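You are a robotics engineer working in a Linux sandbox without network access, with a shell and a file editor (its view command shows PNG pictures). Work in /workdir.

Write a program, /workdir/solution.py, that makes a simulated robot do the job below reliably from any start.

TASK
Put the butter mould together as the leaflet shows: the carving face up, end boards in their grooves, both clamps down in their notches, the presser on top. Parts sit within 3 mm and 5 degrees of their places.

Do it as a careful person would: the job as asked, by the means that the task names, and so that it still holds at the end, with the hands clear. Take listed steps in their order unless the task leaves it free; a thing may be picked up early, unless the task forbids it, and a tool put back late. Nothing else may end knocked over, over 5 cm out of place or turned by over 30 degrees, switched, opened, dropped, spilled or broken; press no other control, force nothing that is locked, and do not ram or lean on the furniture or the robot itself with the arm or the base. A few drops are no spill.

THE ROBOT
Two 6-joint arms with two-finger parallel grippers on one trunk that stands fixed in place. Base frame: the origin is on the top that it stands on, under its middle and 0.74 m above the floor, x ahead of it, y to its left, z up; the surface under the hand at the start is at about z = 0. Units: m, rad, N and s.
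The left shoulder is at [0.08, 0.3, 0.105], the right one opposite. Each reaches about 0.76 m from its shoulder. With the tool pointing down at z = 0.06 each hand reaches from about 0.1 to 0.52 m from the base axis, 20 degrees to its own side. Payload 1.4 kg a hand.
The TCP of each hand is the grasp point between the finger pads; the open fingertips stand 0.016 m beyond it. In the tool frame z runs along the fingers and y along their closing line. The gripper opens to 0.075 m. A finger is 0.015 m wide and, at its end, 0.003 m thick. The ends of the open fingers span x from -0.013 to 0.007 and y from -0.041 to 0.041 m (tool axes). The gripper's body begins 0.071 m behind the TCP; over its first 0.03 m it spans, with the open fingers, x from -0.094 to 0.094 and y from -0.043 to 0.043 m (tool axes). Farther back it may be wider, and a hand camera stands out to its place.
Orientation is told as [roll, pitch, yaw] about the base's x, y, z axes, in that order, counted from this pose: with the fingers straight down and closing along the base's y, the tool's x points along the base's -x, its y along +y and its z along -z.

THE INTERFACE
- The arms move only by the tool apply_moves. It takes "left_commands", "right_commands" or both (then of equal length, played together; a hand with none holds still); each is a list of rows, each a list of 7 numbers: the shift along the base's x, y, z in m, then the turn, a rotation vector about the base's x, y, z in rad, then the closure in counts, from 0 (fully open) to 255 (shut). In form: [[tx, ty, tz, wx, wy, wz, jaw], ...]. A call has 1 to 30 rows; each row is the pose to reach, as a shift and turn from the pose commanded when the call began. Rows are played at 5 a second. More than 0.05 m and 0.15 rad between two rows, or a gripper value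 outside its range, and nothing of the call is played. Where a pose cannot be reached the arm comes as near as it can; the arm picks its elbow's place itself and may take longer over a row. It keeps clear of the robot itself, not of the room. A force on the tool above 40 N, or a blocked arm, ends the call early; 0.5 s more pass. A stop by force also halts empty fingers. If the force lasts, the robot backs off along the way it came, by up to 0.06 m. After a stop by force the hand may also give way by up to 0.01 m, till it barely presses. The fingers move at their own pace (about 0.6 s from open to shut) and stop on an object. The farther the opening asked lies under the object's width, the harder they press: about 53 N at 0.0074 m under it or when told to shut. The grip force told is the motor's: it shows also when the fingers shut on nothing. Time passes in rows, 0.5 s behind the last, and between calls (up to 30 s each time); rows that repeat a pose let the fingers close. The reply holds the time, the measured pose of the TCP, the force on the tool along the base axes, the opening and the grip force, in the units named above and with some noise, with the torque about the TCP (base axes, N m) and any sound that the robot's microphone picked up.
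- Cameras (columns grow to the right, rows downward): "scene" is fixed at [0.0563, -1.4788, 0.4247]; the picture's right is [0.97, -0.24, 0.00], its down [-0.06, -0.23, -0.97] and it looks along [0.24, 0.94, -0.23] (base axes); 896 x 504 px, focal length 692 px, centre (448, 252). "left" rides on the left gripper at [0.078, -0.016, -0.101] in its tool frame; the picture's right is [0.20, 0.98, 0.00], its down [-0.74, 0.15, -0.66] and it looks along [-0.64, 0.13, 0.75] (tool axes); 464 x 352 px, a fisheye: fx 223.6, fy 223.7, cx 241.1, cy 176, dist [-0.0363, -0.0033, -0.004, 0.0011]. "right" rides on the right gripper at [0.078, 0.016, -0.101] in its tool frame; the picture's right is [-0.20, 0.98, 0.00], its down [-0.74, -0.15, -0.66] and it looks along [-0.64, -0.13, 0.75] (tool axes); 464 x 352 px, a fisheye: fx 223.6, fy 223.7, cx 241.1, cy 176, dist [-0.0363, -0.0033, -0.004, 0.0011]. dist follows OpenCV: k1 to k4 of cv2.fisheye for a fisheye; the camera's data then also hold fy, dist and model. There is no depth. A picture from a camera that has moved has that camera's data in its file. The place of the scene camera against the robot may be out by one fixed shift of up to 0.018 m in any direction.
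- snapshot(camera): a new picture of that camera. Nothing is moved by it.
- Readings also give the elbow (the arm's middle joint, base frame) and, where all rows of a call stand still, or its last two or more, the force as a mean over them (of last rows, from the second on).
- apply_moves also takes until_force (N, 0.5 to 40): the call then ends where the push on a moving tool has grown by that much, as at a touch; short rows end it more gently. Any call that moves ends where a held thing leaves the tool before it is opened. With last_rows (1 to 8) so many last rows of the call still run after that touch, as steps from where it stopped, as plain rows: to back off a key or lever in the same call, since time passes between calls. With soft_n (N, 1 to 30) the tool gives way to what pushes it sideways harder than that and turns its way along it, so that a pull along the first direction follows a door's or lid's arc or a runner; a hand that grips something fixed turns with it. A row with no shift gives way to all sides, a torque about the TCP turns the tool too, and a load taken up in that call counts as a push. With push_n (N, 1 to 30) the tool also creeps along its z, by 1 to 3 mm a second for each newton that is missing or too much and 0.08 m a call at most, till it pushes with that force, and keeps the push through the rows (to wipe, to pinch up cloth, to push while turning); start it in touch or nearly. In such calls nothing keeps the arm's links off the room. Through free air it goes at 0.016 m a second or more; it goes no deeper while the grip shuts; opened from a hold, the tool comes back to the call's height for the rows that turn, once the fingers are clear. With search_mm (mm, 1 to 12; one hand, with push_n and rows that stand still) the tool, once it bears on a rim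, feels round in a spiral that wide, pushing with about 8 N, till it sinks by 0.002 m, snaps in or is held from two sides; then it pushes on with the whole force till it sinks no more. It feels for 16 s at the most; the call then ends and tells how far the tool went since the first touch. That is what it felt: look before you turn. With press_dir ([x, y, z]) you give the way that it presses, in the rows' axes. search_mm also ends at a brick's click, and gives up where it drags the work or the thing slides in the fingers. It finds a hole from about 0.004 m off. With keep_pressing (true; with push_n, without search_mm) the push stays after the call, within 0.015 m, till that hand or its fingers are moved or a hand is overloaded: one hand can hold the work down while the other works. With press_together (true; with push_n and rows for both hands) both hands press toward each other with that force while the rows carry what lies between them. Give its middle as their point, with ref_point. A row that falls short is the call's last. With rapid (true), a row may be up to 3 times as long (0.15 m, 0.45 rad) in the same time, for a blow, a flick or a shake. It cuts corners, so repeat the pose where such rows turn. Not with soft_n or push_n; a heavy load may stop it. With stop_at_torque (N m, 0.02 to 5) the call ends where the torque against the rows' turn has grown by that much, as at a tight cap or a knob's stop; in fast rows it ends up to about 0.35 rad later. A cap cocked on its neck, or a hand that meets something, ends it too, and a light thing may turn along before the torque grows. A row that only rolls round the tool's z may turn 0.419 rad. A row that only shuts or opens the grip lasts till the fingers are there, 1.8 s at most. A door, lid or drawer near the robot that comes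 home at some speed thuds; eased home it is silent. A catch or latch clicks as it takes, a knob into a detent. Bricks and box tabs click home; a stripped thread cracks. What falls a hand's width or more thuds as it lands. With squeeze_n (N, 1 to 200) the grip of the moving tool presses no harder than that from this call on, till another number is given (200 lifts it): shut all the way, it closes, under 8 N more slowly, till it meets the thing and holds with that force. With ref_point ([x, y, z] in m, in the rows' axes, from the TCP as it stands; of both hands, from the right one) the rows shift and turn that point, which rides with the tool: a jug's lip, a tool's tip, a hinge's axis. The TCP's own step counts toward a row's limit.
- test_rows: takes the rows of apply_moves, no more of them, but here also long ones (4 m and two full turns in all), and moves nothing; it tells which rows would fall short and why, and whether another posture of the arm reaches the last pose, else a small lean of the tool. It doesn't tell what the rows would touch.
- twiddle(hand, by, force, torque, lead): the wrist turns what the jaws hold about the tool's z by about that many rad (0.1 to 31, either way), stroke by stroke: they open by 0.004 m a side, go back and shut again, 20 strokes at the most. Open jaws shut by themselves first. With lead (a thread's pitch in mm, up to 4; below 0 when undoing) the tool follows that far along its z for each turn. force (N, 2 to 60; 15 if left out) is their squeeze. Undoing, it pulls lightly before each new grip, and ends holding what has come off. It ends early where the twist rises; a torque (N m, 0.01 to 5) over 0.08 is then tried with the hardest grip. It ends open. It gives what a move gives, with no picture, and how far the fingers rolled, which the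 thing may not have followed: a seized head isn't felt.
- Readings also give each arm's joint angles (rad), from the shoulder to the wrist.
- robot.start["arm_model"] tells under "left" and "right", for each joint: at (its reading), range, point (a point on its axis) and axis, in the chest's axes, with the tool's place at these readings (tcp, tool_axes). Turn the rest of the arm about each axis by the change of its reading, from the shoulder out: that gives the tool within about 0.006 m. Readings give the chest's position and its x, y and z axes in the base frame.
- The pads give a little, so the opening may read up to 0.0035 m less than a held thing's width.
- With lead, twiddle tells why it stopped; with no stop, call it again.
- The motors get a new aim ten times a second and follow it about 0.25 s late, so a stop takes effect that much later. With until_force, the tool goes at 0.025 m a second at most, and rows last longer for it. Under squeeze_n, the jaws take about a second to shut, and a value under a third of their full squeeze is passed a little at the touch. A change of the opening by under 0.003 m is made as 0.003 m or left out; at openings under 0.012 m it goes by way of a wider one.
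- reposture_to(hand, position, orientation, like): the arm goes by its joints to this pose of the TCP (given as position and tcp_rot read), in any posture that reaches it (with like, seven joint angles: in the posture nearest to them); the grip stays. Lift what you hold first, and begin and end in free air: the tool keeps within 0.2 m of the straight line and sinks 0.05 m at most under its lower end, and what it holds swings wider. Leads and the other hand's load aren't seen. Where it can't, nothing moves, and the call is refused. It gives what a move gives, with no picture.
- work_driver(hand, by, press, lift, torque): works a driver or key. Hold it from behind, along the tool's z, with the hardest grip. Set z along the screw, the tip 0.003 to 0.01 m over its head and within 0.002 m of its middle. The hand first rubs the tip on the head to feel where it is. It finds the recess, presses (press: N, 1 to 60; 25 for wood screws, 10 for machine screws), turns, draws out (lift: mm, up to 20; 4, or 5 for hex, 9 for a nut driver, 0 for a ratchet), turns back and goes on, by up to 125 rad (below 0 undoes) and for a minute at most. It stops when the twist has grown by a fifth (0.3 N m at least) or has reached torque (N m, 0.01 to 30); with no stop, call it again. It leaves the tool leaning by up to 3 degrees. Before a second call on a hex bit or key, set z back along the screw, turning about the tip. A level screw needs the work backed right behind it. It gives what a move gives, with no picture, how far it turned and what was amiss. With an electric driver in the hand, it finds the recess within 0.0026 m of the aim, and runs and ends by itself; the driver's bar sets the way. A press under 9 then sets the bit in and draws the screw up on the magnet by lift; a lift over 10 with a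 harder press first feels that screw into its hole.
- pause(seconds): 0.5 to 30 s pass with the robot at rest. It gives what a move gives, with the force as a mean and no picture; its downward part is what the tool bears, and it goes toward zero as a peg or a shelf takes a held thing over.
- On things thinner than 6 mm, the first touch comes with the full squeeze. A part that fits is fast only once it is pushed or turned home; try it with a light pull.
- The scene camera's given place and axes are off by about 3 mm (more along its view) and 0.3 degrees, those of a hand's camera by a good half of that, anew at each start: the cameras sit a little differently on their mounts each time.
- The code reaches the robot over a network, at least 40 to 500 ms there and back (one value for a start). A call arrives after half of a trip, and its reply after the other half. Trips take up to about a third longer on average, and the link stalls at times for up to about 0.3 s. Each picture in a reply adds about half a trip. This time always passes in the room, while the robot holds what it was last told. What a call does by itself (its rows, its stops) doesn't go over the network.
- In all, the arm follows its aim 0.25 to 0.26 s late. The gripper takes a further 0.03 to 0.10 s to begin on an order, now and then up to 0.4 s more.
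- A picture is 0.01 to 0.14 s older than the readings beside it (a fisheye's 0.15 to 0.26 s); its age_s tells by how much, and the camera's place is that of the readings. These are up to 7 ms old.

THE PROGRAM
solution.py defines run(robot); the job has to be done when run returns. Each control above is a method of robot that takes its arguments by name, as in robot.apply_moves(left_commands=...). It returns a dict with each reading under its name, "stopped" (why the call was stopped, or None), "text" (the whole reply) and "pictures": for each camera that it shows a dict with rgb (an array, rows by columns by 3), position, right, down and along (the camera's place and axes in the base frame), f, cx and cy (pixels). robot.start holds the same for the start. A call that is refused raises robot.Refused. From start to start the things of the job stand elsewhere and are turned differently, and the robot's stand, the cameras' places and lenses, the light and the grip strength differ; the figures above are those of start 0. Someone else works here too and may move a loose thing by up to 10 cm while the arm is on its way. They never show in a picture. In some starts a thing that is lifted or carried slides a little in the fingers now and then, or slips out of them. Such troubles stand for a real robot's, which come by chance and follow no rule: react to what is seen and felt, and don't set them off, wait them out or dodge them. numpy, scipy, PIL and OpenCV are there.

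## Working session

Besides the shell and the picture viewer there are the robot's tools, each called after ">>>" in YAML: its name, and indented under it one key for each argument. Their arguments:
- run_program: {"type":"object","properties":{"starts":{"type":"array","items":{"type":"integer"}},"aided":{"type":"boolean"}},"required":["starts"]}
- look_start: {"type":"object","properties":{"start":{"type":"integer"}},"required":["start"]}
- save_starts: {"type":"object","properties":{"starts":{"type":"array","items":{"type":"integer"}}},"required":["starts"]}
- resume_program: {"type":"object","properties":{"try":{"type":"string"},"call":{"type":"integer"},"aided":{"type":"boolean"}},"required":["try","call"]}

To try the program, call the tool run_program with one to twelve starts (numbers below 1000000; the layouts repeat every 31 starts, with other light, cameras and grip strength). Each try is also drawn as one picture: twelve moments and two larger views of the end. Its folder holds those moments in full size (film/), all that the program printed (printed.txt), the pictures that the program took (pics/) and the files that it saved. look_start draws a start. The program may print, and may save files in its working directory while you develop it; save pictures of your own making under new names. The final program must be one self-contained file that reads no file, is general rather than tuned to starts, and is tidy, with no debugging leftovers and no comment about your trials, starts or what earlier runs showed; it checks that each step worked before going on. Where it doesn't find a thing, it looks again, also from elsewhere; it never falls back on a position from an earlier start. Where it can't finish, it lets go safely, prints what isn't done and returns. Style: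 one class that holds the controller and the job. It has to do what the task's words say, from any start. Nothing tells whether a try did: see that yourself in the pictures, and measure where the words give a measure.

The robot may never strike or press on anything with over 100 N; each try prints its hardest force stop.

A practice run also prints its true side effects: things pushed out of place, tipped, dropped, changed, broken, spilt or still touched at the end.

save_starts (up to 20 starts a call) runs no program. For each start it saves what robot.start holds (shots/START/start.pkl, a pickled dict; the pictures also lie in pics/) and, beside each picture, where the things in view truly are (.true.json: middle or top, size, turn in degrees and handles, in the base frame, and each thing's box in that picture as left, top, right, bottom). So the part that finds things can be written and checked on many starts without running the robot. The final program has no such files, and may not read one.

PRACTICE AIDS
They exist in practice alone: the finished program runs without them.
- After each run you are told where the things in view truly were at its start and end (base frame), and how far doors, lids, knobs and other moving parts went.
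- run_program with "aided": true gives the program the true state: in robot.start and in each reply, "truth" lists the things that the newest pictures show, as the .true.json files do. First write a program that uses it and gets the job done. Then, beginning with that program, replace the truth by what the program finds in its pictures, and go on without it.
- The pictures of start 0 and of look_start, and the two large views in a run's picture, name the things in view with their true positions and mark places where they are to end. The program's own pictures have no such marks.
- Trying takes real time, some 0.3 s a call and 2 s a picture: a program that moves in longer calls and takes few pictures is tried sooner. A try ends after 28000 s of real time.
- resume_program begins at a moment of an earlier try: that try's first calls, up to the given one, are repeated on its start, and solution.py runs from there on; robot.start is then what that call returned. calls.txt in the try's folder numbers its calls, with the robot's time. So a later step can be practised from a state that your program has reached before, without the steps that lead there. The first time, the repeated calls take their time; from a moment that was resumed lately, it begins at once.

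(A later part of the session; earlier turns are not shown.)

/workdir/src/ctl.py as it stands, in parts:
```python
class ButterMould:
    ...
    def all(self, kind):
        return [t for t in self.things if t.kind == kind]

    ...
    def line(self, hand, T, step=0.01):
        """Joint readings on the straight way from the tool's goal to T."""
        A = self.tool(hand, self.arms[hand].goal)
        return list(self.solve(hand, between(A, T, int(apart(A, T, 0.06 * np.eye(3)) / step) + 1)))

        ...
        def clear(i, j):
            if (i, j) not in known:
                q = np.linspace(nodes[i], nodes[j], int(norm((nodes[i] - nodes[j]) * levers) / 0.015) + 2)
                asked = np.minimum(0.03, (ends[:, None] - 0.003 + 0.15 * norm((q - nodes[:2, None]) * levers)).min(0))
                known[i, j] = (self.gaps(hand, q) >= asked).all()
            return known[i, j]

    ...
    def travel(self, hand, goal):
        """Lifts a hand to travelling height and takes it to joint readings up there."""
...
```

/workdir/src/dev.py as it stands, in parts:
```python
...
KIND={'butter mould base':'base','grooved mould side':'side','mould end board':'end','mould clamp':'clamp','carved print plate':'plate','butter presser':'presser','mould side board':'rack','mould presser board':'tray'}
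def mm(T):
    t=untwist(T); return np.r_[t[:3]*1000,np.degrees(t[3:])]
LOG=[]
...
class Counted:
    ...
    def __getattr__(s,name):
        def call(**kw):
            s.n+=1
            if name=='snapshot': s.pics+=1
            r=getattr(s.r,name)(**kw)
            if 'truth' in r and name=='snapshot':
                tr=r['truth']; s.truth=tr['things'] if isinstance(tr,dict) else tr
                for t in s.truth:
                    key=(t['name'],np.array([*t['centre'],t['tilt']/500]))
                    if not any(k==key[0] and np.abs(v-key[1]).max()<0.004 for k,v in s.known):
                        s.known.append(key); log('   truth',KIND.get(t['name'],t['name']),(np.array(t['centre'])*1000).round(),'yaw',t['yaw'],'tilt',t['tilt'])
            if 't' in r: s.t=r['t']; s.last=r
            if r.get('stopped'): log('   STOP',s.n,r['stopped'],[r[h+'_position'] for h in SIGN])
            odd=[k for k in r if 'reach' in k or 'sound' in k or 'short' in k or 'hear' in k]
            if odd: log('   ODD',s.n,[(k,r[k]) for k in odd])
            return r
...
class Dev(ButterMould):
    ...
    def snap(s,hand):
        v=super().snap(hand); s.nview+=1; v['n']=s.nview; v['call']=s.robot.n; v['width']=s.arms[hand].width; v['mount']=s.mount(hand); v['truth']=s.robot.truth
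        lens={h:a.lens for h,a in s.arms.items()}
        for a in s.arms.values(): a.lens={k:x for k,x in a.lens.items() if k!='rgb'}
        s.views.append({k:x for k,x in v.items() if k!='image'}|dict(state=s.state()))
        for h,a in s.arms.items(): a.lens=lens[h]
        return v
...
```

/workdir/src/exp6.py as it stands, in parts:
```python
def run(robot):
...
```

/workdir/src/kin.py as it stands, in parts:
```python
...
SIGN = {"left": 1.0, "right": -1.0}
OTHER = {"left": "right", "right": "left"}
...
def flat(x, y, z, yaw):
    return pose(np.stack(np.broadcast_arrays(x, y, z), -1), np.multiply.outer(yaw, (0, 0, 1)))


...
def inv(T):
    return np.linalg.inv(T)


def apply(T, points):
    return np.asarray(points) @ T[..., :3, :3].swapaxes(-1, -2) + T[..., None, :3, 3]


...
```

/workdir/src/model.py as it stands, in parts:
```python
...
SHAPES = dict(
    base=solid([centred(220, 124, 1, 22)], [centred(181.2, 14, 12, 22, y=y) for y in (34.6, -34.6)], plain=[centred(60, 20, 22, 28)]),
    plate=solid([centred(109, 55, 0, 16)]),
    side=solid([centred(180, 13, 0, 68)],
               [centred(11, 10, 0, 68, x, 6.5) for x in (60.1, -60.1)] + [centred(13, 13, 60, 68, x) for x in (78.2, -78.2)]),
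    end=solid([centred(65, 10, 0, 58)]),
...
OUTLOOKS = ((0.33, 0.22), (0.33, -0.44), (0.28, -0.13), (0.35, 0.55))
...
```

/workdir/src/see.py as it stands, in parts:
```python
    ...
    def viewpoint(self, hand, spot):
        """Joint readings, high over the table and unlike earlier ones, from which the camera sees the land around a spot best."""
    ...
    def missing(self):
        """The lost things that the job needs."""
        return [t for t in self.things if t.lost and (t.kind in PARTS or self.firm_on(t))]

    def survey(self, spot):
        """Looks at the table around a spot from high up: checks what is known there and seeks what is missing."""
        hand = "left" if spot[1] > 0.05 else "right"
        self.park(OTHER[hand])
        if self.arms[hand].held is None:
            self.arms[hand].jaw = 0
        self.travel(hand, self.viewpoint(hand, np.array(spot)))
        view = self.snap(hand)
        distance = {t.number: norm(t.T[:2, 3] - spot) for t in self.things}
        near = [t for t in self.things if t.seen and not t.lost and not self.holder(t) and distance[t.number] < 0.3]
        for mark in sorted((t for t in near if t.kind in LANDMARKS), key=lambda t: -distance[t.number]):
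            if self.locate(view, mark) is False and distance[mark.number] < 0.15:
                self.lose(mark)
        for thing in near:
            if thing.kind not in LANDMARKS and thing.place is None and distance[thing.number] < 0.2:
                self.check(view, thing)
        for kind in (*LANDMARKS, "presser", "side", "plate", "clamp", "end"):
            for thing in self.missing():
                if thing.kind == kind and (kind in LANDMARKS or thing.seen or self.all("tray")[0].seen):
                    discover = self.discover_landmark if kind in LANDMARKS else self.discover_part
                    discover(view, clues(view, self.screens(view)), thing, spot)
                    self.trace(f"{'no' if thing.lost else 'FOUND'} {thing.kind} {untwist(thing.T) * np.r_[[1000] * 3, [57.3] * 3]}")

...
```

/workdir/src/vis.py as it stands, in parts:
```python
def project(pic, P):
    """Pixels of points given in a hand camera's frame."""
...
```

>>> run_program:
  starts: [35,38,40,42,47,50,52,60]
  aided: true

```text
start 35: the program ran to its end; ended at 12 s after 7 calls; force stops 0; side effects: none; picture: runs/012_start35/film.png
truly, at the start (base frame, m): butter mould base middle [0.321, 0.279, 0.014], turned 4.0 degrees; grooved mould side middle [0.313, 0.517, 0.042], turned 94.0 degrees; mould end board middle [0.458, 0.586, 0.037], turned -86.0 degrees; mould clamp middle [0.28, -0.069, 0.034], turned -90.0 degrees; grooved mould side middle [0.383, 0.522, 0.042], turned 94.0 degrees; mould end board middle [0.467, 0.47, 0.037], turned -86.0 degrees; mould clamp middle [0.28, -0.201, 0.034], turned -90.0 degrees; carved print plate middle [0.37, -0.25, 0.016], turned 177.0 degrees; butter presser middle [0.426, -0.062,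 0.038], turned -102.0 degrees; small blue t-shirt middle [0.325, -0.395, 0.035], its own corners (two of the hem, then the upper outer ends) [[0.258, -0.395, 0.002], [0.313, -0.392, 0.002], [0.359, -0.49, 0.001], [0.271, -0.318, 0.001]], the middle of its top edge [0.43, -0.407, 0.004], 21% lying open; mould presser board middle [0.38, -0.135, 0.008], turned -90.0 degrees; butter mould leaflet middle [0.627, -0.21, 0.133], turned -90.0 degrees; mould side board middle [0.408, 0.524, 0.009], turned -86.0 degrees
truly, at the end (base frame, m): butter mould base middle [0.321, 0.279, 0.014], turned 4.0 degrees; grooved mould side middle [0.313, 0.517, 0.042], turned 94.0 degrees; mould clamp middle [0.28, -0.069, 0.034], turned -90.0 degrees; grooved mould side middle [0.383, 0.522, 0.042], turned 94.0 degrees; mould end board middle [0.467, 0.47, 0.037], turned -86.0 degrees; mould clamp middle [0.28, -0.201, 0.034], turned -90.0 degrees; carved print plate middle [0.37, -0.25, 0.016], turned 177.0 degrees; butter presser middle [0.426, -0.062, 0.038], turned -102.0 degrees; small blue t-shirt middle [0.325, -0.395, 0.035], its own corners (two of the hem, then the upper outer ends) [[0.258, -0.395, 0.002], [0.313, -0.392, 0.002], [0.359, -0.49, 0.001], [0.271, -0.318, 0.001]], the middle of its top edge [0.43, -0.407, 0.004], 21% lying open; mould side board middle [0.408, 0.524, 0.009], turned -86.0 degrees; mould presser board middle [0.38, -0.135, 0.008], turned -90.0 degrees; butter mould leaflet middle [0.627, -0.21, 0.133], turned -90.0 degrees
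KeyError: 'tilt'

start 38: the program ran to its end; ended at 12 s after 7 calls; force stops 0; side effects: none; picture: runs/012_start38/film.png
truly, at the start (base frame, m): butter mould base middle [0.248, -0.098, 0.014], turned 159.0 degrees; grooved mould side middle [0.227, 0.224, 0.042], turned 102.0 degrees; mould end board middle [0.362, 0.312, 0.037], turned -78.0 degrees; mould clamp middle [0.18, -0.419, 0.034], turned -90.0 degrees; grooved mould side middle [0.296, 0.239, 0.042], turned 102.0 degrees; mould end board middle [0.386, 0.199, 0.037], turned -78.0 degrees; mould clamp middle [0.18, -0.551, 0.034], turned -90.0 degrees; carved print plate middle [0.313, -0.344, 0.015], turned 73.0 degrees; butter presser middle [0.358, -0.485, 0.038], turned -90.0 degrees; mould side board middle [0.32, 0.244, 0.009], turned -78.0 degrees; mould presser board middle [0.28, -0.485, 0.008], turned -90.0 degrees; butter mould leaflet middle [0.534, -0.551, 0.133], turned -90.0 degrees; linen napkin middle [0.831, -0.262, 0.14], its own corners [[0.673, -0.417, 0.141], [0.975, -0.419, 0.14], [0.983, -0.116, 0.142], [0.681, -0.113, 0.14]], 100% lying open
truly, at the end (base frame, m): butter mould base middle [0.248, -0.098, 0.014], turned 159.0 degrees; grooved mould side middle [0.227, 0.224, 0.042], turned 102.0 degrees; mould end board middle [0.362, 0.312, 0.037], turned -78.0 degrees; mould clamp middle [0.18, -0.419, 0.034], turned -90.0 degrees; grooved mould side middle [0.296, 0.239, 0.042], turned 102.0 degrees; mould end board middle [0.386, 0.199, 0.037], turned -78.0 degrees; mould clamp middle [0.18, -0.551, 0.034], turned -90.0 degrees; carved print plate middle [0.313, -0.344, 0.015], turned 73.0 degrees; butter presser middle [0.358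, -0.485, 0.038], turned -90.0 degrees; mould side board middle [0.32, 0.244, 0.009], turned -78.0 degrees; mould presser board middle [0.28, -0.485, 0.008], turned -90.0 degrees; butter mould leaflet middle [0.534, -0.551, 0.133], turned -90.0 degrees; small blue t-shirt middle [0.225, -0.745, 0.035], its own corners (two of the hem, then the upper outer ends) [[0.158, -0.745, 0.002], [0.213, -0.742, 0.002], [0.259, -0.84, 0.001], [0.171, -0.668, 0.001]], the middle of its top edge [0.33, -0.757, 0.004], 21% lying open
KeyError: 'tilt'

start 40: the program ran to its end; ended at 11 s after 7 calls; force stops 0; side effects: none; picture: runs/012_start40/film.png
truly, at the start (base frame, m): butter mould base middle [0.306, 0.24, 0.014], turned 70.0 degrees; grooved mould side middle [0.317, 0.563, 0.042], turned 102.0 degrees; mould end board middle [0.452, 0.65, 0.037], turned -78.0 degrees; mould clamp middle [0.28, -0.069, 0.034], turned -90.0 degrees; grooved mould side middle [0.386, 0.578, 0.042], turned 102.0 degrees; mould end board middle [0.476, 0.537, 0.037], turned -78.0 degrees; mould clamp middle [0.28, -0.201, 0.034], turned -90.0 degrees; carved print plate middle [0.355, -0.135, 0.016], turned -90.0 degrees; butter presser middle [0.458, -0.135, 0.038], turned -90.0 degrees; small blue t-shirt middle [0.325, -0.395, 0.035], its own corners (two of the hem, then the upper outer ends) [[0.258, -0.395, 0.002], [0.313, -0.392, 0.002], [0.359, -0.49, 0.001], [0.271, -0.318, 0.001]], the middle of its top edge [0.43, -0.407, 0.004], 21% lying open; mould presser board middle [0.38, -0.135, 0.008], turned -90.0 degrees; mould side board middle [0.41, 0.583, 0.009], turned -78.0 degrees; butter mould leaflet middle [0.631, -0.221, 0.133], turned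 -90.0 degrees
truly, at the end (base frame, m): butter mould base middle [0.306, 0.24, 0.014], turned 70.0 degrees; grooved mould side middle [0.317, 0.563, 0.042], turned 102.0 degrees; mould end board middle [0.452, 0.65, 0.037], turned -78.0 degrees; mould clamp middle [0.28, -0.069, 0.034], turned -90.0 degrees; grooved mould side middle [0.386, 0.578, 0.042], turned 102.0 degrees; mould end board middle [0.476, 0.537, 0.037], turned -78.0 degrees; mould clamp middle [0.28, -0.201, 0.034], turned -90.0 degrees; carved print plate middle [0.355, -0.135, 0.016], turned -90.0 degrees; butter presser middle [0.458, -0.135, 0.038], turned -90.0 degrees; small blue t-shirt middle [0.325, -0.395, 0.035], its own corners (two of the hem, then the upper outer ends) [[0.258, -0.395, 0.002], [0.313, -0.392, 0.002], [0.359, -0.49, 0.001], [0.271, -0.318, 0.001]], the middle of its top edge [0.43, -0.407, 0.004], 21% lying open; mould side board middle [0.41, 0.583, 0.009], turned -78.0 degrees; mould presser board middle [0.38, -0.135, 0.008], turned -90.0 degrees; butter mould leaflet middle [0.631, -0.221, 0.133], turned -90.0 degrees
KeyError: 'tilt'

start 42: the program ran to its end; ended at 11 s after 7 calls; force stops 0; side effects: none; picture: runs/012_start42/film.png
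truly, at the start (base frame, m): butter mould base middle [0.252, -0.078, 0.014], turned 162.0 degrees; grooved mould side middle [0.222, 0.243, 0.042], turned 115.0 degrees; mould end board middle [0.332, 0.36, 0.037], turned -65.0 degrees; mould clamp middle [0.18, -0.369, 0.034], turned -90.0 degrees; grooved mould side middle [0.285, 0.273, 0.042], turned 115.0 degrees; mould end board middle [0.382, 0.255, 0.037], turned -65.0 degrees; mould clamp middle [0.18, -0.501, 0.034], turned -90.0 degrees; carved print plate middle [0.316, -0.508, 0.016], turned 128.0 degrees; butter presser middle [0.278, -0.293, 0.037], turned -149.0 degrees; mould side board middle [0.307, 0.284, 0.009], turned -65.0 degrees; mould presser board middle [0.28, -0.435, 0.008], turned -90.0 degrees; butter mould leaflet middle [0.527, -0.51, 0.133], turned -90.0 degrees; linen napkin middle [0.831, -0.212, 0.14], its own corners [[0.673, -0.367, 0.141], [0.975, -0.369, 0.14], [0.983, -0.066, 0.142], [0.681, -0.063, 0.14]], 100% lying open; small blue t-shirt middle [0.225, -0.695, 0.035], its own corners (two of the hem, then the upper outer ends) [[0.158, -0.695, 0.002], [0.213, -0.692, 0.002], [0.259, -0.79, 0.001], [0.171, -0.618, 0.001]], the middle of its top edge [0.33, -0.707, 0.004], 21% lying open
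truly, at the end (base frame, m): butter mould base middle [0.252, -0.078, 0.014], turned 162.0 degrees; grooved mould side middle [0.222, 0.243, 0.042], turned 115.0 degrees; mould end board middle [0.332, 0.36, 0.037], turned -65.0 degrees; mould clamp middle [0.18, -0.369, 0.034], turned -90.0 degrees; grooved mould side middle [0.285, 0.273, 0.042], turned 115.0 degrees; mould end board middle [0.382, 0.255, 0.037], turned -65.0 degrees; mould clamp middle [0.18, -0.501, 0.034], turned -90.0 degrees; carved print plate middle [0.316, -0.508, 0.016], turned 128.0 degrees; butter presser middle [0.278, -0.293, 0.037], turned -149.0 degrees; mould presser board middle [0.28, -0.435, 0.008], turned -90.0 degrees; mould side board middle [0.307, 0.284, 0.009], turned -65.0 degrees; butter mould leaflet middle [0.527, -0.51, 0.133], turned -90.0 degrees; small blue t-shirt middle [0.225, -0.695, 0.035], its own corners (two of the hem, then the upper outer ends) [[0.158, -0.695, 0.002], [0.213, -0.692, 0.002], [0.259, -0.79, 0.001], [0.171, -0.618, 0.001]], the middle of its top edge [0.33, -0.707, 0.004], 21% lying open
KeyError: 'tilt'

start 47: the program ran to its end; ended at 12 s after 7 calls; force stops 0; side effects: none; picture: runs/012_start47/film.png
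truly, at the start (base frame, m): butter mould base middle [0.29, -0.111, 0.014], turned -21.0 degrees; grooved mould side middle [0.257, 0.24, 0.042], turned 88.0 degrees; mould end board middle [0.409, 0.293, 0.037], turned -92.0 degrees; mould clamp middle [0.23, -0.419, 0.034], turned -90.0 degrees; grooved mould side middle [0.327, 0.238, 0.042], turned 88.0 degrees; mould end board middle [0.405, 0.178, 0.037], turned -92.0 degrees; mould clamp middle [0.23, -0.551, 0.034], turned -90.0 degrees; carved print plate middle [0.339, -0.345, 0.015], turned -132.0 degrees; butter presser middle [0.408, -0.485, 0.038], turned -90.0 degrees; mould side board middle [0.352, 0.237, 0.009], turned -92.0 degrees; mould presser board middle [0.33, -0.485, 0.008], turned -90.0 degrees; butter mould leaflet middle [0.579, -0.551, 0.133], turned -90.0 degrees
truly, at the end (base frame, m): butter mould base middle [0.29, -0.111, 0.014], turned -21.0 degrees; grooved mould side middle [0.257, 0.24, 0.042], turned 88.0 degrees; mould end board middle [0.409, 0.293, 0.037], turned -92.0 degrees; mould clamp middle [0.23, -0.419, 0.034], turned -90.0 degrees; grooved mould side middle [0.327, 0.238, 0.042], turned 88.0 degrees; mould end board middle [0.405, 0.178, 0.037], turned -92.0 degrees; mould clamp middle [0.23, -0.551, 0.034], turned -90.0 degrees; carved print plate middle [0.339, -0.345, 0.015], turned -132.0 degrees; butter presser middle [0.408, -0.485, 0.038], turned -90.0 degrees; mould side board middle [0.352, 0.237, 0.009], turned -92.0 degrees; mould presser board middle [0.33, -0.485, 0.008], turned -90.0 degrees; small blue t-shirt middle [0.275, -0.745, 0.035], its own corners (two of the hem, then the upper outer ends) [[0.208, -0.745, 0.002], [0.263, -0.742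, 0.002], [0.309, -0.84, 0.001], [0.221, -0.668, 0.001]], the middle of its top edge [0.38, -0.757, 0.004], 21% lying open; butter mould leaflet middle [0.579, -0.551, 0.133], turned -90.0 degrees
KeyError: 'tilt'

start 50: the program ran to its end; ended at 13 s after 7 calls; force stops 0; side effects: none; picture: runs/012_start50/film.png
truly, at the start (base frame, m): butter mould base middle [0.194, -0.079, 0.014], turned -42.0 degrees; grooved mould side middle [0.184, 0.264, 0.042], turned 91.0 degrees; mould end board middle [0.333, 0.324, 0.037], turned -89.0 degrees; mould clamp middle [0.18, -0.369, 0.034], turned -90.0 degrees; grooved mould side middle [0.254, 0.265, 0.042], turned 91.0 degrees; mould end board middle [0.335, 0.208, 0.037], turned -89.0 degrees; mould clamp middle [0.18, -0.501, 0.034], turned -90.0 degrees; carved print plate middle [0.253, -0.287, 0.015], turned 123.0 degrees; butter presser middle [0.367, -0.422, 0.038], turned 95.0 degrees; mould side board middle [0.279, 0.265, 0.009], turned -89.0 degrees; mould presser board middle [0.28, -0.435, 0.008], turned -90.0 degrees; butter mould leaflet middle [0.527, -0.51, 0.133], turned -90.0 degrees; linen napkin middle [0.831, -0.212, 0.14], its own corners [[0.673, -0.367, 0.141], [0.975, -0.369, 0.14], [0.983, -0.066, 0.142], [0.681, -0.063, 0.14]], 100% lying open; small blue t-shirt middle [0.225, -0.695, 0.035], its own corners (two of the hem, then the upper outer ends) [[0.158, -0.695, 0.002], [0.213, -0.692, 0.002], [0.259, -0.79, 0.001], [0.171, -0.618, 0.001]], the middle of its top edge [0.33, -0.707, 0.004], 21% lying open
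truly, at the end (base frame, m): butter mould base middle [0.194, -0.079, 0.014], turned -42.0 degrees; grooved mould side middle [0.184, 0.264, 0.042], turned 91.0 degrees; mould end board middle [0.333, 0.324, 0.037], turned -89.0 degrees; mould clamp middle [0.18, -0.369, 0.034], turned -90.0 degrees; grooved mould side middle [0.254, 0.265, 0.042], turned 91.0 degrees; mould end board middle [0.335, 0.208, 0.037], turned -89.0 degrees; mould clamp middle [0.18, -0.501, 0.034], turned -90.0 degrees; carved print plate middle [0.253, -0.287, 0.015], turned 123.0 degrees; butter presser middle [0.367, -0.422, 0.038], turned 95.0 degrees; mould side board middle [0.279, 0.265, 0.009], turned -89.0 degrees; mould presser board middle [0.28, -0.435, 0.008], turned -90.0 degrees; butter mould leaflet middle [0.527, -0.51, 0.133], turned -90.0 degrees; small blue t-shirt middle [0.225, -0.695, 0.035], its own corners (two of the hem, then the upper outer ends) [[0.158, -0.695, 0.002], [0.213, -0.692, 0.002], [0.259, -0.79, 0.001], [0.171, -0.618, 0.001]], the middle of its top edge [0.33, -0.707, 0.004], 21% lying open
KeyError: 'tilt'

start 52: the program ran to its end; ended at 12 s after 7 calls; force stops 0; side effects: none; picture: runs/012_start52/film.png
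truly, at the start (base frame, m): butter mould base middle [0.329, -0.117, 0.014], turned 57.0 degrees; grooved mould side middle [0.307, 0.236, 0.042], turned 95.0 degrees; mould end board middle [0.451, 0.307, 0.037], turned -85.0 degrees; mould clamp middle [0.28, -0.369, 0.034], turned -90.0 degrees; grooved mould side middle [0.376, 0.242, 0.042], turned 95.0 degrees; mould end board middle [0.461, 0.192, 0.037], turned -85.0 degrees; mould clamp middle [0.28, -0.501, 0.034], turned -90.0 degrees; carved print plate middle [0.461, -0.296, 0.015], turned 6.0 degrees; butter presser middle [0.458, -0.435, 0.038], turned -90.0 degrees; mould side board middle [0.401, 0.245, 0.009], turned -85.0 degrees; mould presser board middle [0.38, -0.435, 0.008], turned -90.0 degrees; small blue t-shirt middle [0.325, -0.695, 0.035], its own corners (two of the hem, then the upper outer ends) [[0.258, -0.695, 0.002], [0.313, -0.692, 0.002], [0.359, -0.79, 0.001], [0.271, -0.618, 0.001]], the middle of its top edge [0.43, -0.707, 0.004], 21% lying open; welcome goods board middle [0.65, 0.33, -0.188], turned -90.0 degrees; nougat bar middle [0.65, 0.415, -0.176], turned 0.0 degrees; butter mould leaflet middle [0.631, -0.486, 0.133], turned -91.0 degrees
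truly, at the end (base frame, m): butter mould base middle [0.329, -0.117, 0.014], turned 57.0 degrees; grooved mould side middle [0.307, 0.236, 0.042], turned 95.0 degrees; mould end board middle [0.451, 0.307, 0.037], turned -85.0 degrees; mould clamp middle [0.28, -0.369, 0.034], turned -90.0 degrees; grooved mould side middle [0.376, 0.242, 0.042], turned 95.0 degrees; mould end board middle [0.461, 0.192, 0.037], turned -85.0 degrees; mould clamp middle [0.28, -0.501, 0.034], turned -90.0 degrees; carved print plate middle [0.461, -0.296, 0.015], turned 6.0 degrees; butter presser middle [0.458, -0.435, 0.038], turned -90.0 degrees; mould side board middle [0.401, 0.245, 0.009], turned -85.0 degrees; mould presser board middle [0.38, -0.435, 0.008], turned -90.0 degrees; small blue t-shirt middle [0.325, -0.695, 0.035], its own corners (two of the hem, then the upper outer ends) [[0.258, -0.695, 0.002], [0.313, -0.692, 0.002], [0.359, -0.79, 0.001], [0.271, -0.618, 0.001]], the middle of its top edge [0.43, -0.707, 0.004], 21% lying open; butter mould leaflet middle [0.631, -0.486, 0.133], turned -91.0 degrees
KeyError: 'tilt'

start 60: the program ran to its end; ended at 12 s after 7 calls; force stops 0; side effects: none; picture: runs/012_start60/film.png
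truly, at the start (base frame, m): butter mould base middle [0.349, 0.251, 0.014], turned -121.0 degrees; grooved mould side middle [0.304, 0.596, 0.042], turned 73.0 degrees; mould end board middle [0.464, 0.606, 0.037], turned -107.0 degrees; mould clamp middle [0.28, -0.069, 0.034], turned -90.0 degrees; grooved mould side middle [0.371, 0.575, 0.042], turned 73.0 degrees; mould end board middle [0.429, 0.495, 0.037], turned -107.0 degrees; mould clamp middle [0.28, -0.201, 0.034], turned -90.0 degrees; carved print plate middle [0.35, -0.059, 0.016], turned 84.0 degrees; butter presser middle [0.454, -0.073, 0.038], turned 104.0 degrees; small blue t-shirt middle [0.325, -0.395, 0.035], its own corners (two of the hem, then the upper outer ends) [[0.258, -0.395, 0.002], [0.313, -0.392, 0.002], [0.359, -0.49, 0.001], [0.271, -0.318, 0.001]], the middle of its top edge [0.43, -0.407, 0.004], 21% lying open; mould presser board middle [0.38, -0.135, 0.008], turned -90.0 degrees; mould side board middle [0.394, 0.567, 0.009], turned -107.0 degrees; butter mould leaflet middle [0.627, -0.21, 0.133], turned -90.0 degrees
truly, at the end (base frame, m): butter mould base middle [0.349, 0.251, 0.014], turned -121.0 degrees; grooved mould side middle [0.304, 0.596, 0.042], turned 73.0 degrees; mould clamp middle [0.28, -0.069, 0.034], turned -90.0 degrees; grooved mould side middle [0.371, 0.575, 0.042], turned 73.0 degrees; mould end board middle [0.429, 0.495, 0.037], turned -107.0 degrees; mould clamp middle [0.28, -0.201, 0.034], turned -90.0 degrees; carved print plate middle [0.35, -0.059, 0.016], turned 84.0 degrees; butter presser middle [0.454, -0.073, 0.038], turned 104.0 degrees; small blue t-shirt middle [0.325, -0.395, 0.035], its own corners (two of the hem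, then the upper outer ends) [[0.258, -0.395, 0.002], [0.313, -0.392, 0.002], [0.359, -0.49, 0.001], [0.271, -0.318, 0.001]], the middle of its top edge [0.43, -0.407, 0.004], 21% lying open; mould side board middle [0.394, 0.567, 0.009], turned -107.0 degrees; mould presser board middle [0.38, -0.135, 0.008], turned -90.0 degrees; butter mould leaflet middle [0.627, -0.21, 0.133], turned -90.0 degrees
KeyError: 'tilt'
```

```bash
cd /workdir && python3 - <<'E'
s=open('src/dev.py').read()
s=s.replace("t['tilt']/500","t.get('tilt',0)/500").replace("'yaw',t['yaw'],'tilt',t['tilt']","'yaw',t.get('yaw'),'tilt',t.get('tilt')")
open('src/dev.py','w').write(s)
s=open('src/see.py').read()
s=s.replace('''        self.travel(hand, self.viewpoint(hand, np.array(spot)))
        view = self.snap(hand)
        distance''','''        self.travel(hand, self.viewpoint(hand, np.array(spot)))
        self.study(self.snap(hand), spot)

    def study(self, view, spot):
        """Checks what is known around a spot in a picture, and seeks what is missing."""
        distance''').replace('''"""Looks at the table around a spot from high up: checks what is known there and seeks what is missing."""''','''"""Looks at the table around a spot from high up."""''')
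open('src/see.py','w').write(s)
E
cat > lib.py <<'E'
import sys,glob,pickle,time
exec(compile(''.join(open(f'/workdir/src/{_f}.py').read() for _f in ('kin','model','vis','srch','ctl','see','job','dev')),'/tmp/all.py','exec'))
open('/tmp/all.py','w').write(''.join(open(f'/workdir/src/{_f}.py').read() for _f in ('kin','model','vis','srch','ctl','see','job','dev')))
exec(open('/workdir/src/tools.py').read())
E
cat > src/tools.py <<'E'
def truth_bodies(things):
    return [dict(kind=KIND[t['name']],T=flat(t['centre'][0],t['centre'][1],t['foot_top_z'][0],np.radians(t['yaw'])),tilt=t['tilt']) for t in things if t['name'] in KIND]
def draw(view,res,k=2,crop=(0,260),text=''):
    im=cv2.resize(view['pic']['rgb'][...,::-1],None,fx=k,fy=k,interpolation=cv2.INTER_CUBIC)
    im=(255*(im/255.)**0.75).astype(np.uint8)
    cs,_=cv2.findContours(cv2.resize(view['mask'],None,fx=k,fy=k,interpolation=cv2.INTER_NEAREST),cv2.RETR_LIST,cv2.CHAIN_APPROX_NONE)
    cv2.drawContours(im,cs,-1,(255,128,128),1)
    for res in (res if isinstance(res,list) else [res]):
      if res:
        for uv,n in zip(res['edges']['uv'],res['near']):
            p=np.round(((uv[[1,3]]+.5)*k-.5)*16).astype(int).tolist()
            cv2.line(im,tuple(p[0]),tuple(p[1]),(0,255,0) if n>0.3 else (0,255,255) if n>0.12 else (0,0,255),1,cv2.LINE_AA,4)
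    im=im[int(crop[0]*k):int(crop[1]*k)].copy()
    for j,t in enumerate(text.split('\n')): cv2.putText(im,t,(5,18+18*j),0,0.5,(255,255,255),1,cv2.LINE_AA)
    return im
def sheet(ims,name,cols=2):
    ims=list(ims)
    while len(ims)%cols: ims.append(ims[0]*0)
    cv2.imwrite(name,np.vstack([np.hstack(ims[r:r+cols]) for r in range(0,len(ims),cols)]))
def outline(im,view,kind,T,k,col):
    S=SHAPES[kind]; P=inv(view['C'])@T
    for a,b in zip(project(view['pic'],apply(P,S.mid-S.half)),project(view['pic'],apply(P,S.mid+S.half))):
        cv2.line(im,tuple(np.round(((a+.5)*k-.5)*16).astype(int).tolist()),tuple(np.round(((b+.5)*k-.5)*16).astype(int).tolist()),col,1,cv2.LINE_AA,4)
class Replay:
    Refused=type('Refused',(Exception,),{})
    def __init__(s,n): s.start=pickle.load(open(f'/workdir/shots/{n%31}/start.pkl','rb')); s.pic=None
    def snapshot(s,camera): return dict(pictures={camera:s.pic})
def restore(run,n):
    """Dev object in the state in which picture n of a run was taken, and that view."""
    R=pickle.load(open(glob.glob(f'/workdir/runs/{run}')[0]+'/record.pkl','rb')); v=[v for v in R['views'] if v['n']==n][0]
    s=Dev(Replay(int(run.split('start')[1]))); lens={h:a.lens for h,a in s.arms.items()}
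    s.__dict__.update(pickle.loads(v['state'])); s.robot.r.pic=v['pic']
    for h,a in s.arms.items(): a.lens['rgb']=lens[h]['rgb']
    return s,v
def layout(n):
    TR={}
    for c in ('scene','left','right'):
        for t in json.load(open(f'/workdir/shots/{n%31}/pics/000_{c}.true.json'))['things']: TR[(t['name'],tuple(t['centre']))]=t
    return truth_bodies(TR.values())
E
cat > show.py <<'E'
exec(open('/workdir/lib.py').read())
R=pickle.load(open(glob.glob(f'/workdir/runs/{sys.argv[1]}')[0]+'/record.pkl','rb')); V={v['n']:v for v in R['views']}; k=float(sys.argv[3]) if len(sys.argv)>3 else 1.5; ims=[]
for a in sys.argv[2].split(','):
    if a[0]=='p': ims.append(draw(V[int(a[1:])],None,k,(0,280),a))
    else:
        F=[R['fits'][int(i)] for i in a.split('+')]; ims.append(draw(V[F[0]['n']],[f['res'] for f in F],k,(0,280),a+' '+F[0]['text'][:80]))
sheet(ims,'/workdir/v/a.png',min(len(ims),2 if k>1.6 else 3))
E
cat > t5.py <<'E'
exec(open('lib.py').read())
ims=[]
for d in sorted(glob.glob('runs/010_*'))[int(sys.argv[1]):int(sys.argv[2])]:
    n=int(d.split('start')[1]); V=pickle.load(open(d+'/survey.pkl','rb')); s=Dev(Replay(n)); t0=time.time(); LOG.clear()
    for v,spot in zip(V[1:4],OUTLOOKS):
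        a=s.arms[v['hand']]; a.q=v['q']; a.width=v['width']; a.mount=v['mount0']; s.robot.r.pic=v['pic']
        s.arms[OTHER[v['hand']]].q=np.array([0.6*SIGN[OTHER[v['hand']]], -0.5, 1.9, 1.1, np.pi / 2, 0.0])
        view=s.snap(v['hand']); s.study(view,spot)
        im=draw(view,None,1.3,(0,270))
        for t in s.things:
            if t.seen and not t.lost: outline(im,view,t.kind,t.T,1.3,(0,255,0))
        ims.append(im)
    print(d,'%.0fs'%(time.time()-t0)); print('\n'.join(l[:150] for l in LOG if 'fit' not in l))
    for b in layout(n):
        if b['kind'] in('rack','tray','base','plate','presser'):
            t=s.all(b['kind'])[0]; print('  ',b['kind'],'LOST' if t.lost else mm(inv(b['T'])@t.T).round(),end='')
    print()
sheet(ims,'v/a.png',3)
E
python3 t5.py 0 2
```

```text
runs/010_start1 21s
FOUND rack [ 389.74  206.58    0.     -0.     -0.   -101.23] @ 1
no tray [0. 0. 0. 0. 0. 0.] @ 1
no base [0. 0. 0. 0. 0. 0.] @ 1
FOUND tray [ 380.47 -436.06    0.     -0.     -0.    -90.64] @ 2
no base [0. 0. 0. 0. 0. 0.] @ 2
  presser? match 1.00 cover 33 score 33 colour 0.94 room -1 @ 2
FOUND presser [ 382.22 -512.64    6.92    0.09    0.21 -179.66] @ 2
  plate? match 1.00 cover 26 score 24 colour 1.00 room -4 @ 2
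  carving [0.13 0.12] eye [ 0.11 -0.04  0.31] @ 2
FOUND plate [ 343.61 -355.43    5.34    4.05   -0.77  -85.31] @ 2
FOUND base [ 316.15 -148.84    0.     -0.     -0.   -115.6 ] @ 3
   base [   1.    5.    0.   -0.   -0. -180.]   plate [   0.    1.   -3.    3.   -5. -180.]   presser [ 3.  2. -1. -0.  0. -0.]   rack [-1. -5.  0.  0.  0. -0.]   tray [ 1. -3.  0.  0.  0. -0.]
runs/010_start2 20s
FOUND rack [368.23 292.49   0.     0.     0.   -60.52] @ 1
no tray [0. 0. 0. 0. 0. 0.] @ 1
no base [0. 0. 0. 0. 0. 0.] @ 1
FOUND tray [ 322.07 -444.93    0.     -0.     -0.    -92.23] @ 2
no base [0. 0. 0. 0. 0. 0.] @ 2
  presser? match 0.96 cover 40 score 30 colour 1.00 room -3 @ 2
FOUND presser [ 402.71 -448.42    6.87    3.51    2.52   87.6 ] @ 2
  plate? match 0.99 cover 28 score 27 colour 1.00 room -2 @ 2
  carving [0.16 0.12] eye [-0.02  0.06  0.3 ] @ 2
FOUND plate [ 297.82 -444.34    7.7    -2.42   -0.51   87.27] @ 2
FOUND base [264.91 -87.68   0.     0.     0.   156.6 ] @ 3
   base [ -6.  -1.   0.   0.   0. 178.]   plate [ 12. -10.  -0.  -2.  -3. 177.]   presser [ 16.  -8.  -1.   1.   6. 177.]   rack [-8. 15.  0.  0.  0.  3.]   tray [ 12. -11.   0.   0.   0.  -2.]
```

```bash
cd /workdir && python3 t5.py 2 6 | grep -v '^no\|FOUND'; cat > t7.py <<'E'
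exec(open('lib.py').read())
ims=[]
for d in sorted(glob.glob('runs/012_*')):
    R=pickle.load(open(d+'/record.pkl','rb')); print(d,len(R['views']))
E
python3 t7.py | head -2; ls runs/012_start35/pics
```

```text
runs/010_start3 21s
  presser? match 0.79 cover 17 score 8 colour 0.96 room 1 @ 2
  presser? match 0.71 cover 17 score 6 colour 0.97 room -4 @ 2
  presser? match 0.69 cover 16 score 6 colour 0.98 room -2 @ 2
  presser? match 0.49 cover 51 score -1 colour 0.90 room 6 @ 2
  plate? match 1.00 cover 20 score 20 colour 0.79 room -1 @ 2
  carving [0.1] eye [-0.06  0.01  0.31] @ 2
  presser? match 0.78 cover 40 score 7 colour 0.05 room -5 @ 3
   base [-4. -1.  0.  0.  0. -2.]   plate [ -6.  -2.   1.   2.   1. 178.]   presser [-111.  225.   49.  -38.  104. -103.]   rack [ 7. -2.  0.  0.  0. -1.]   tray [ 5.  5. -0.  0.  0. -2.]
runs/010_start5 18s
  presser? match 1.00 cover 25 score 23 colour 0.94 room -4 @ 2
  presser? match 0.99 cover 25 score 22 colour 0.95 room -0 @ 2
  presser? match 1.00 cover 25 score 21 colour 0.94 room -4 @ 2
  presser? match 0.53 cover 58 score 10 colour 1.00 room 10 @ 2
  plate? match 1.00 cover 23 score 23 colour 1.00 room -1 @ 2
  carving [0.14 0.12] eye [-0.05  0.02  0.3 ] @ 2
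  presser? match 0.80 cover 40 score 9 colour 0.05 room 17 @ 3
   base [ 0. -3.  0.  0.  0. -1.]   plate [  3.  -0.   2.  -1.   8. 178.]   presser [-277. -133.   95.  -84.  -30.   75.]   rack [ 0. -4.  0.  0.  0. -2.]   tray [ 4.  0.  0.  0.  0. -1.]
runs/010_start6 17s
  presser? match 1.00 cover 31 score 29 colour 0.71 room -4 @ 2
  plate? match 0.95 cover 37 score 23 colour 1.00 room -0 @ 2
  carving [0.12 0.12] eye [ 0.01 -0.16  0.3 ] @ 2
  carving [0.1] eye [-0.05  0.15  0.33] @ 3
   base [ 2. -4.  0.  0.  0. -2.]   plate [  4.  -1.  -3.  -0.   0. 179.]   presser [-1. -4. -1. -3. -3. -2.]   rack [-1. -8.  0.  0.  0. -2.]   tray [ 2.  0.  0.  0.  0. -1.]
runs/010_start7 17s
  presser? match 1.00 cover 31 score 30 colour 1.00 room -0 @ 2
  plate? match 0.95 cover 26 score 17 colour 1.00 room -1 @ 2
  carving [0.1  0.11] eye [-0.17 -0.03  0.29] @ 2
   base [-17.  -5.   0.   0.   0.  -1.]   plate [ 13. -21.   8.  -7.   7.  -1.]   presser [ -1.  21.   0.  -0.  -1. 179.]   rack [2. 6. 0. 0. 0. 0.]   tray [-2. 21. -0.  0.  0. -1.]
runs/012_start35 0
runs/012_start38 0
000_left.json
000_left.png
000_right.json
000_right.png
000_scene.json
000_scene.png
009_left.json
009_left.png
```

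```bash
cd /workdir && python3 t5.py 2 4 >/dev/null
```

```text
(no output)
```

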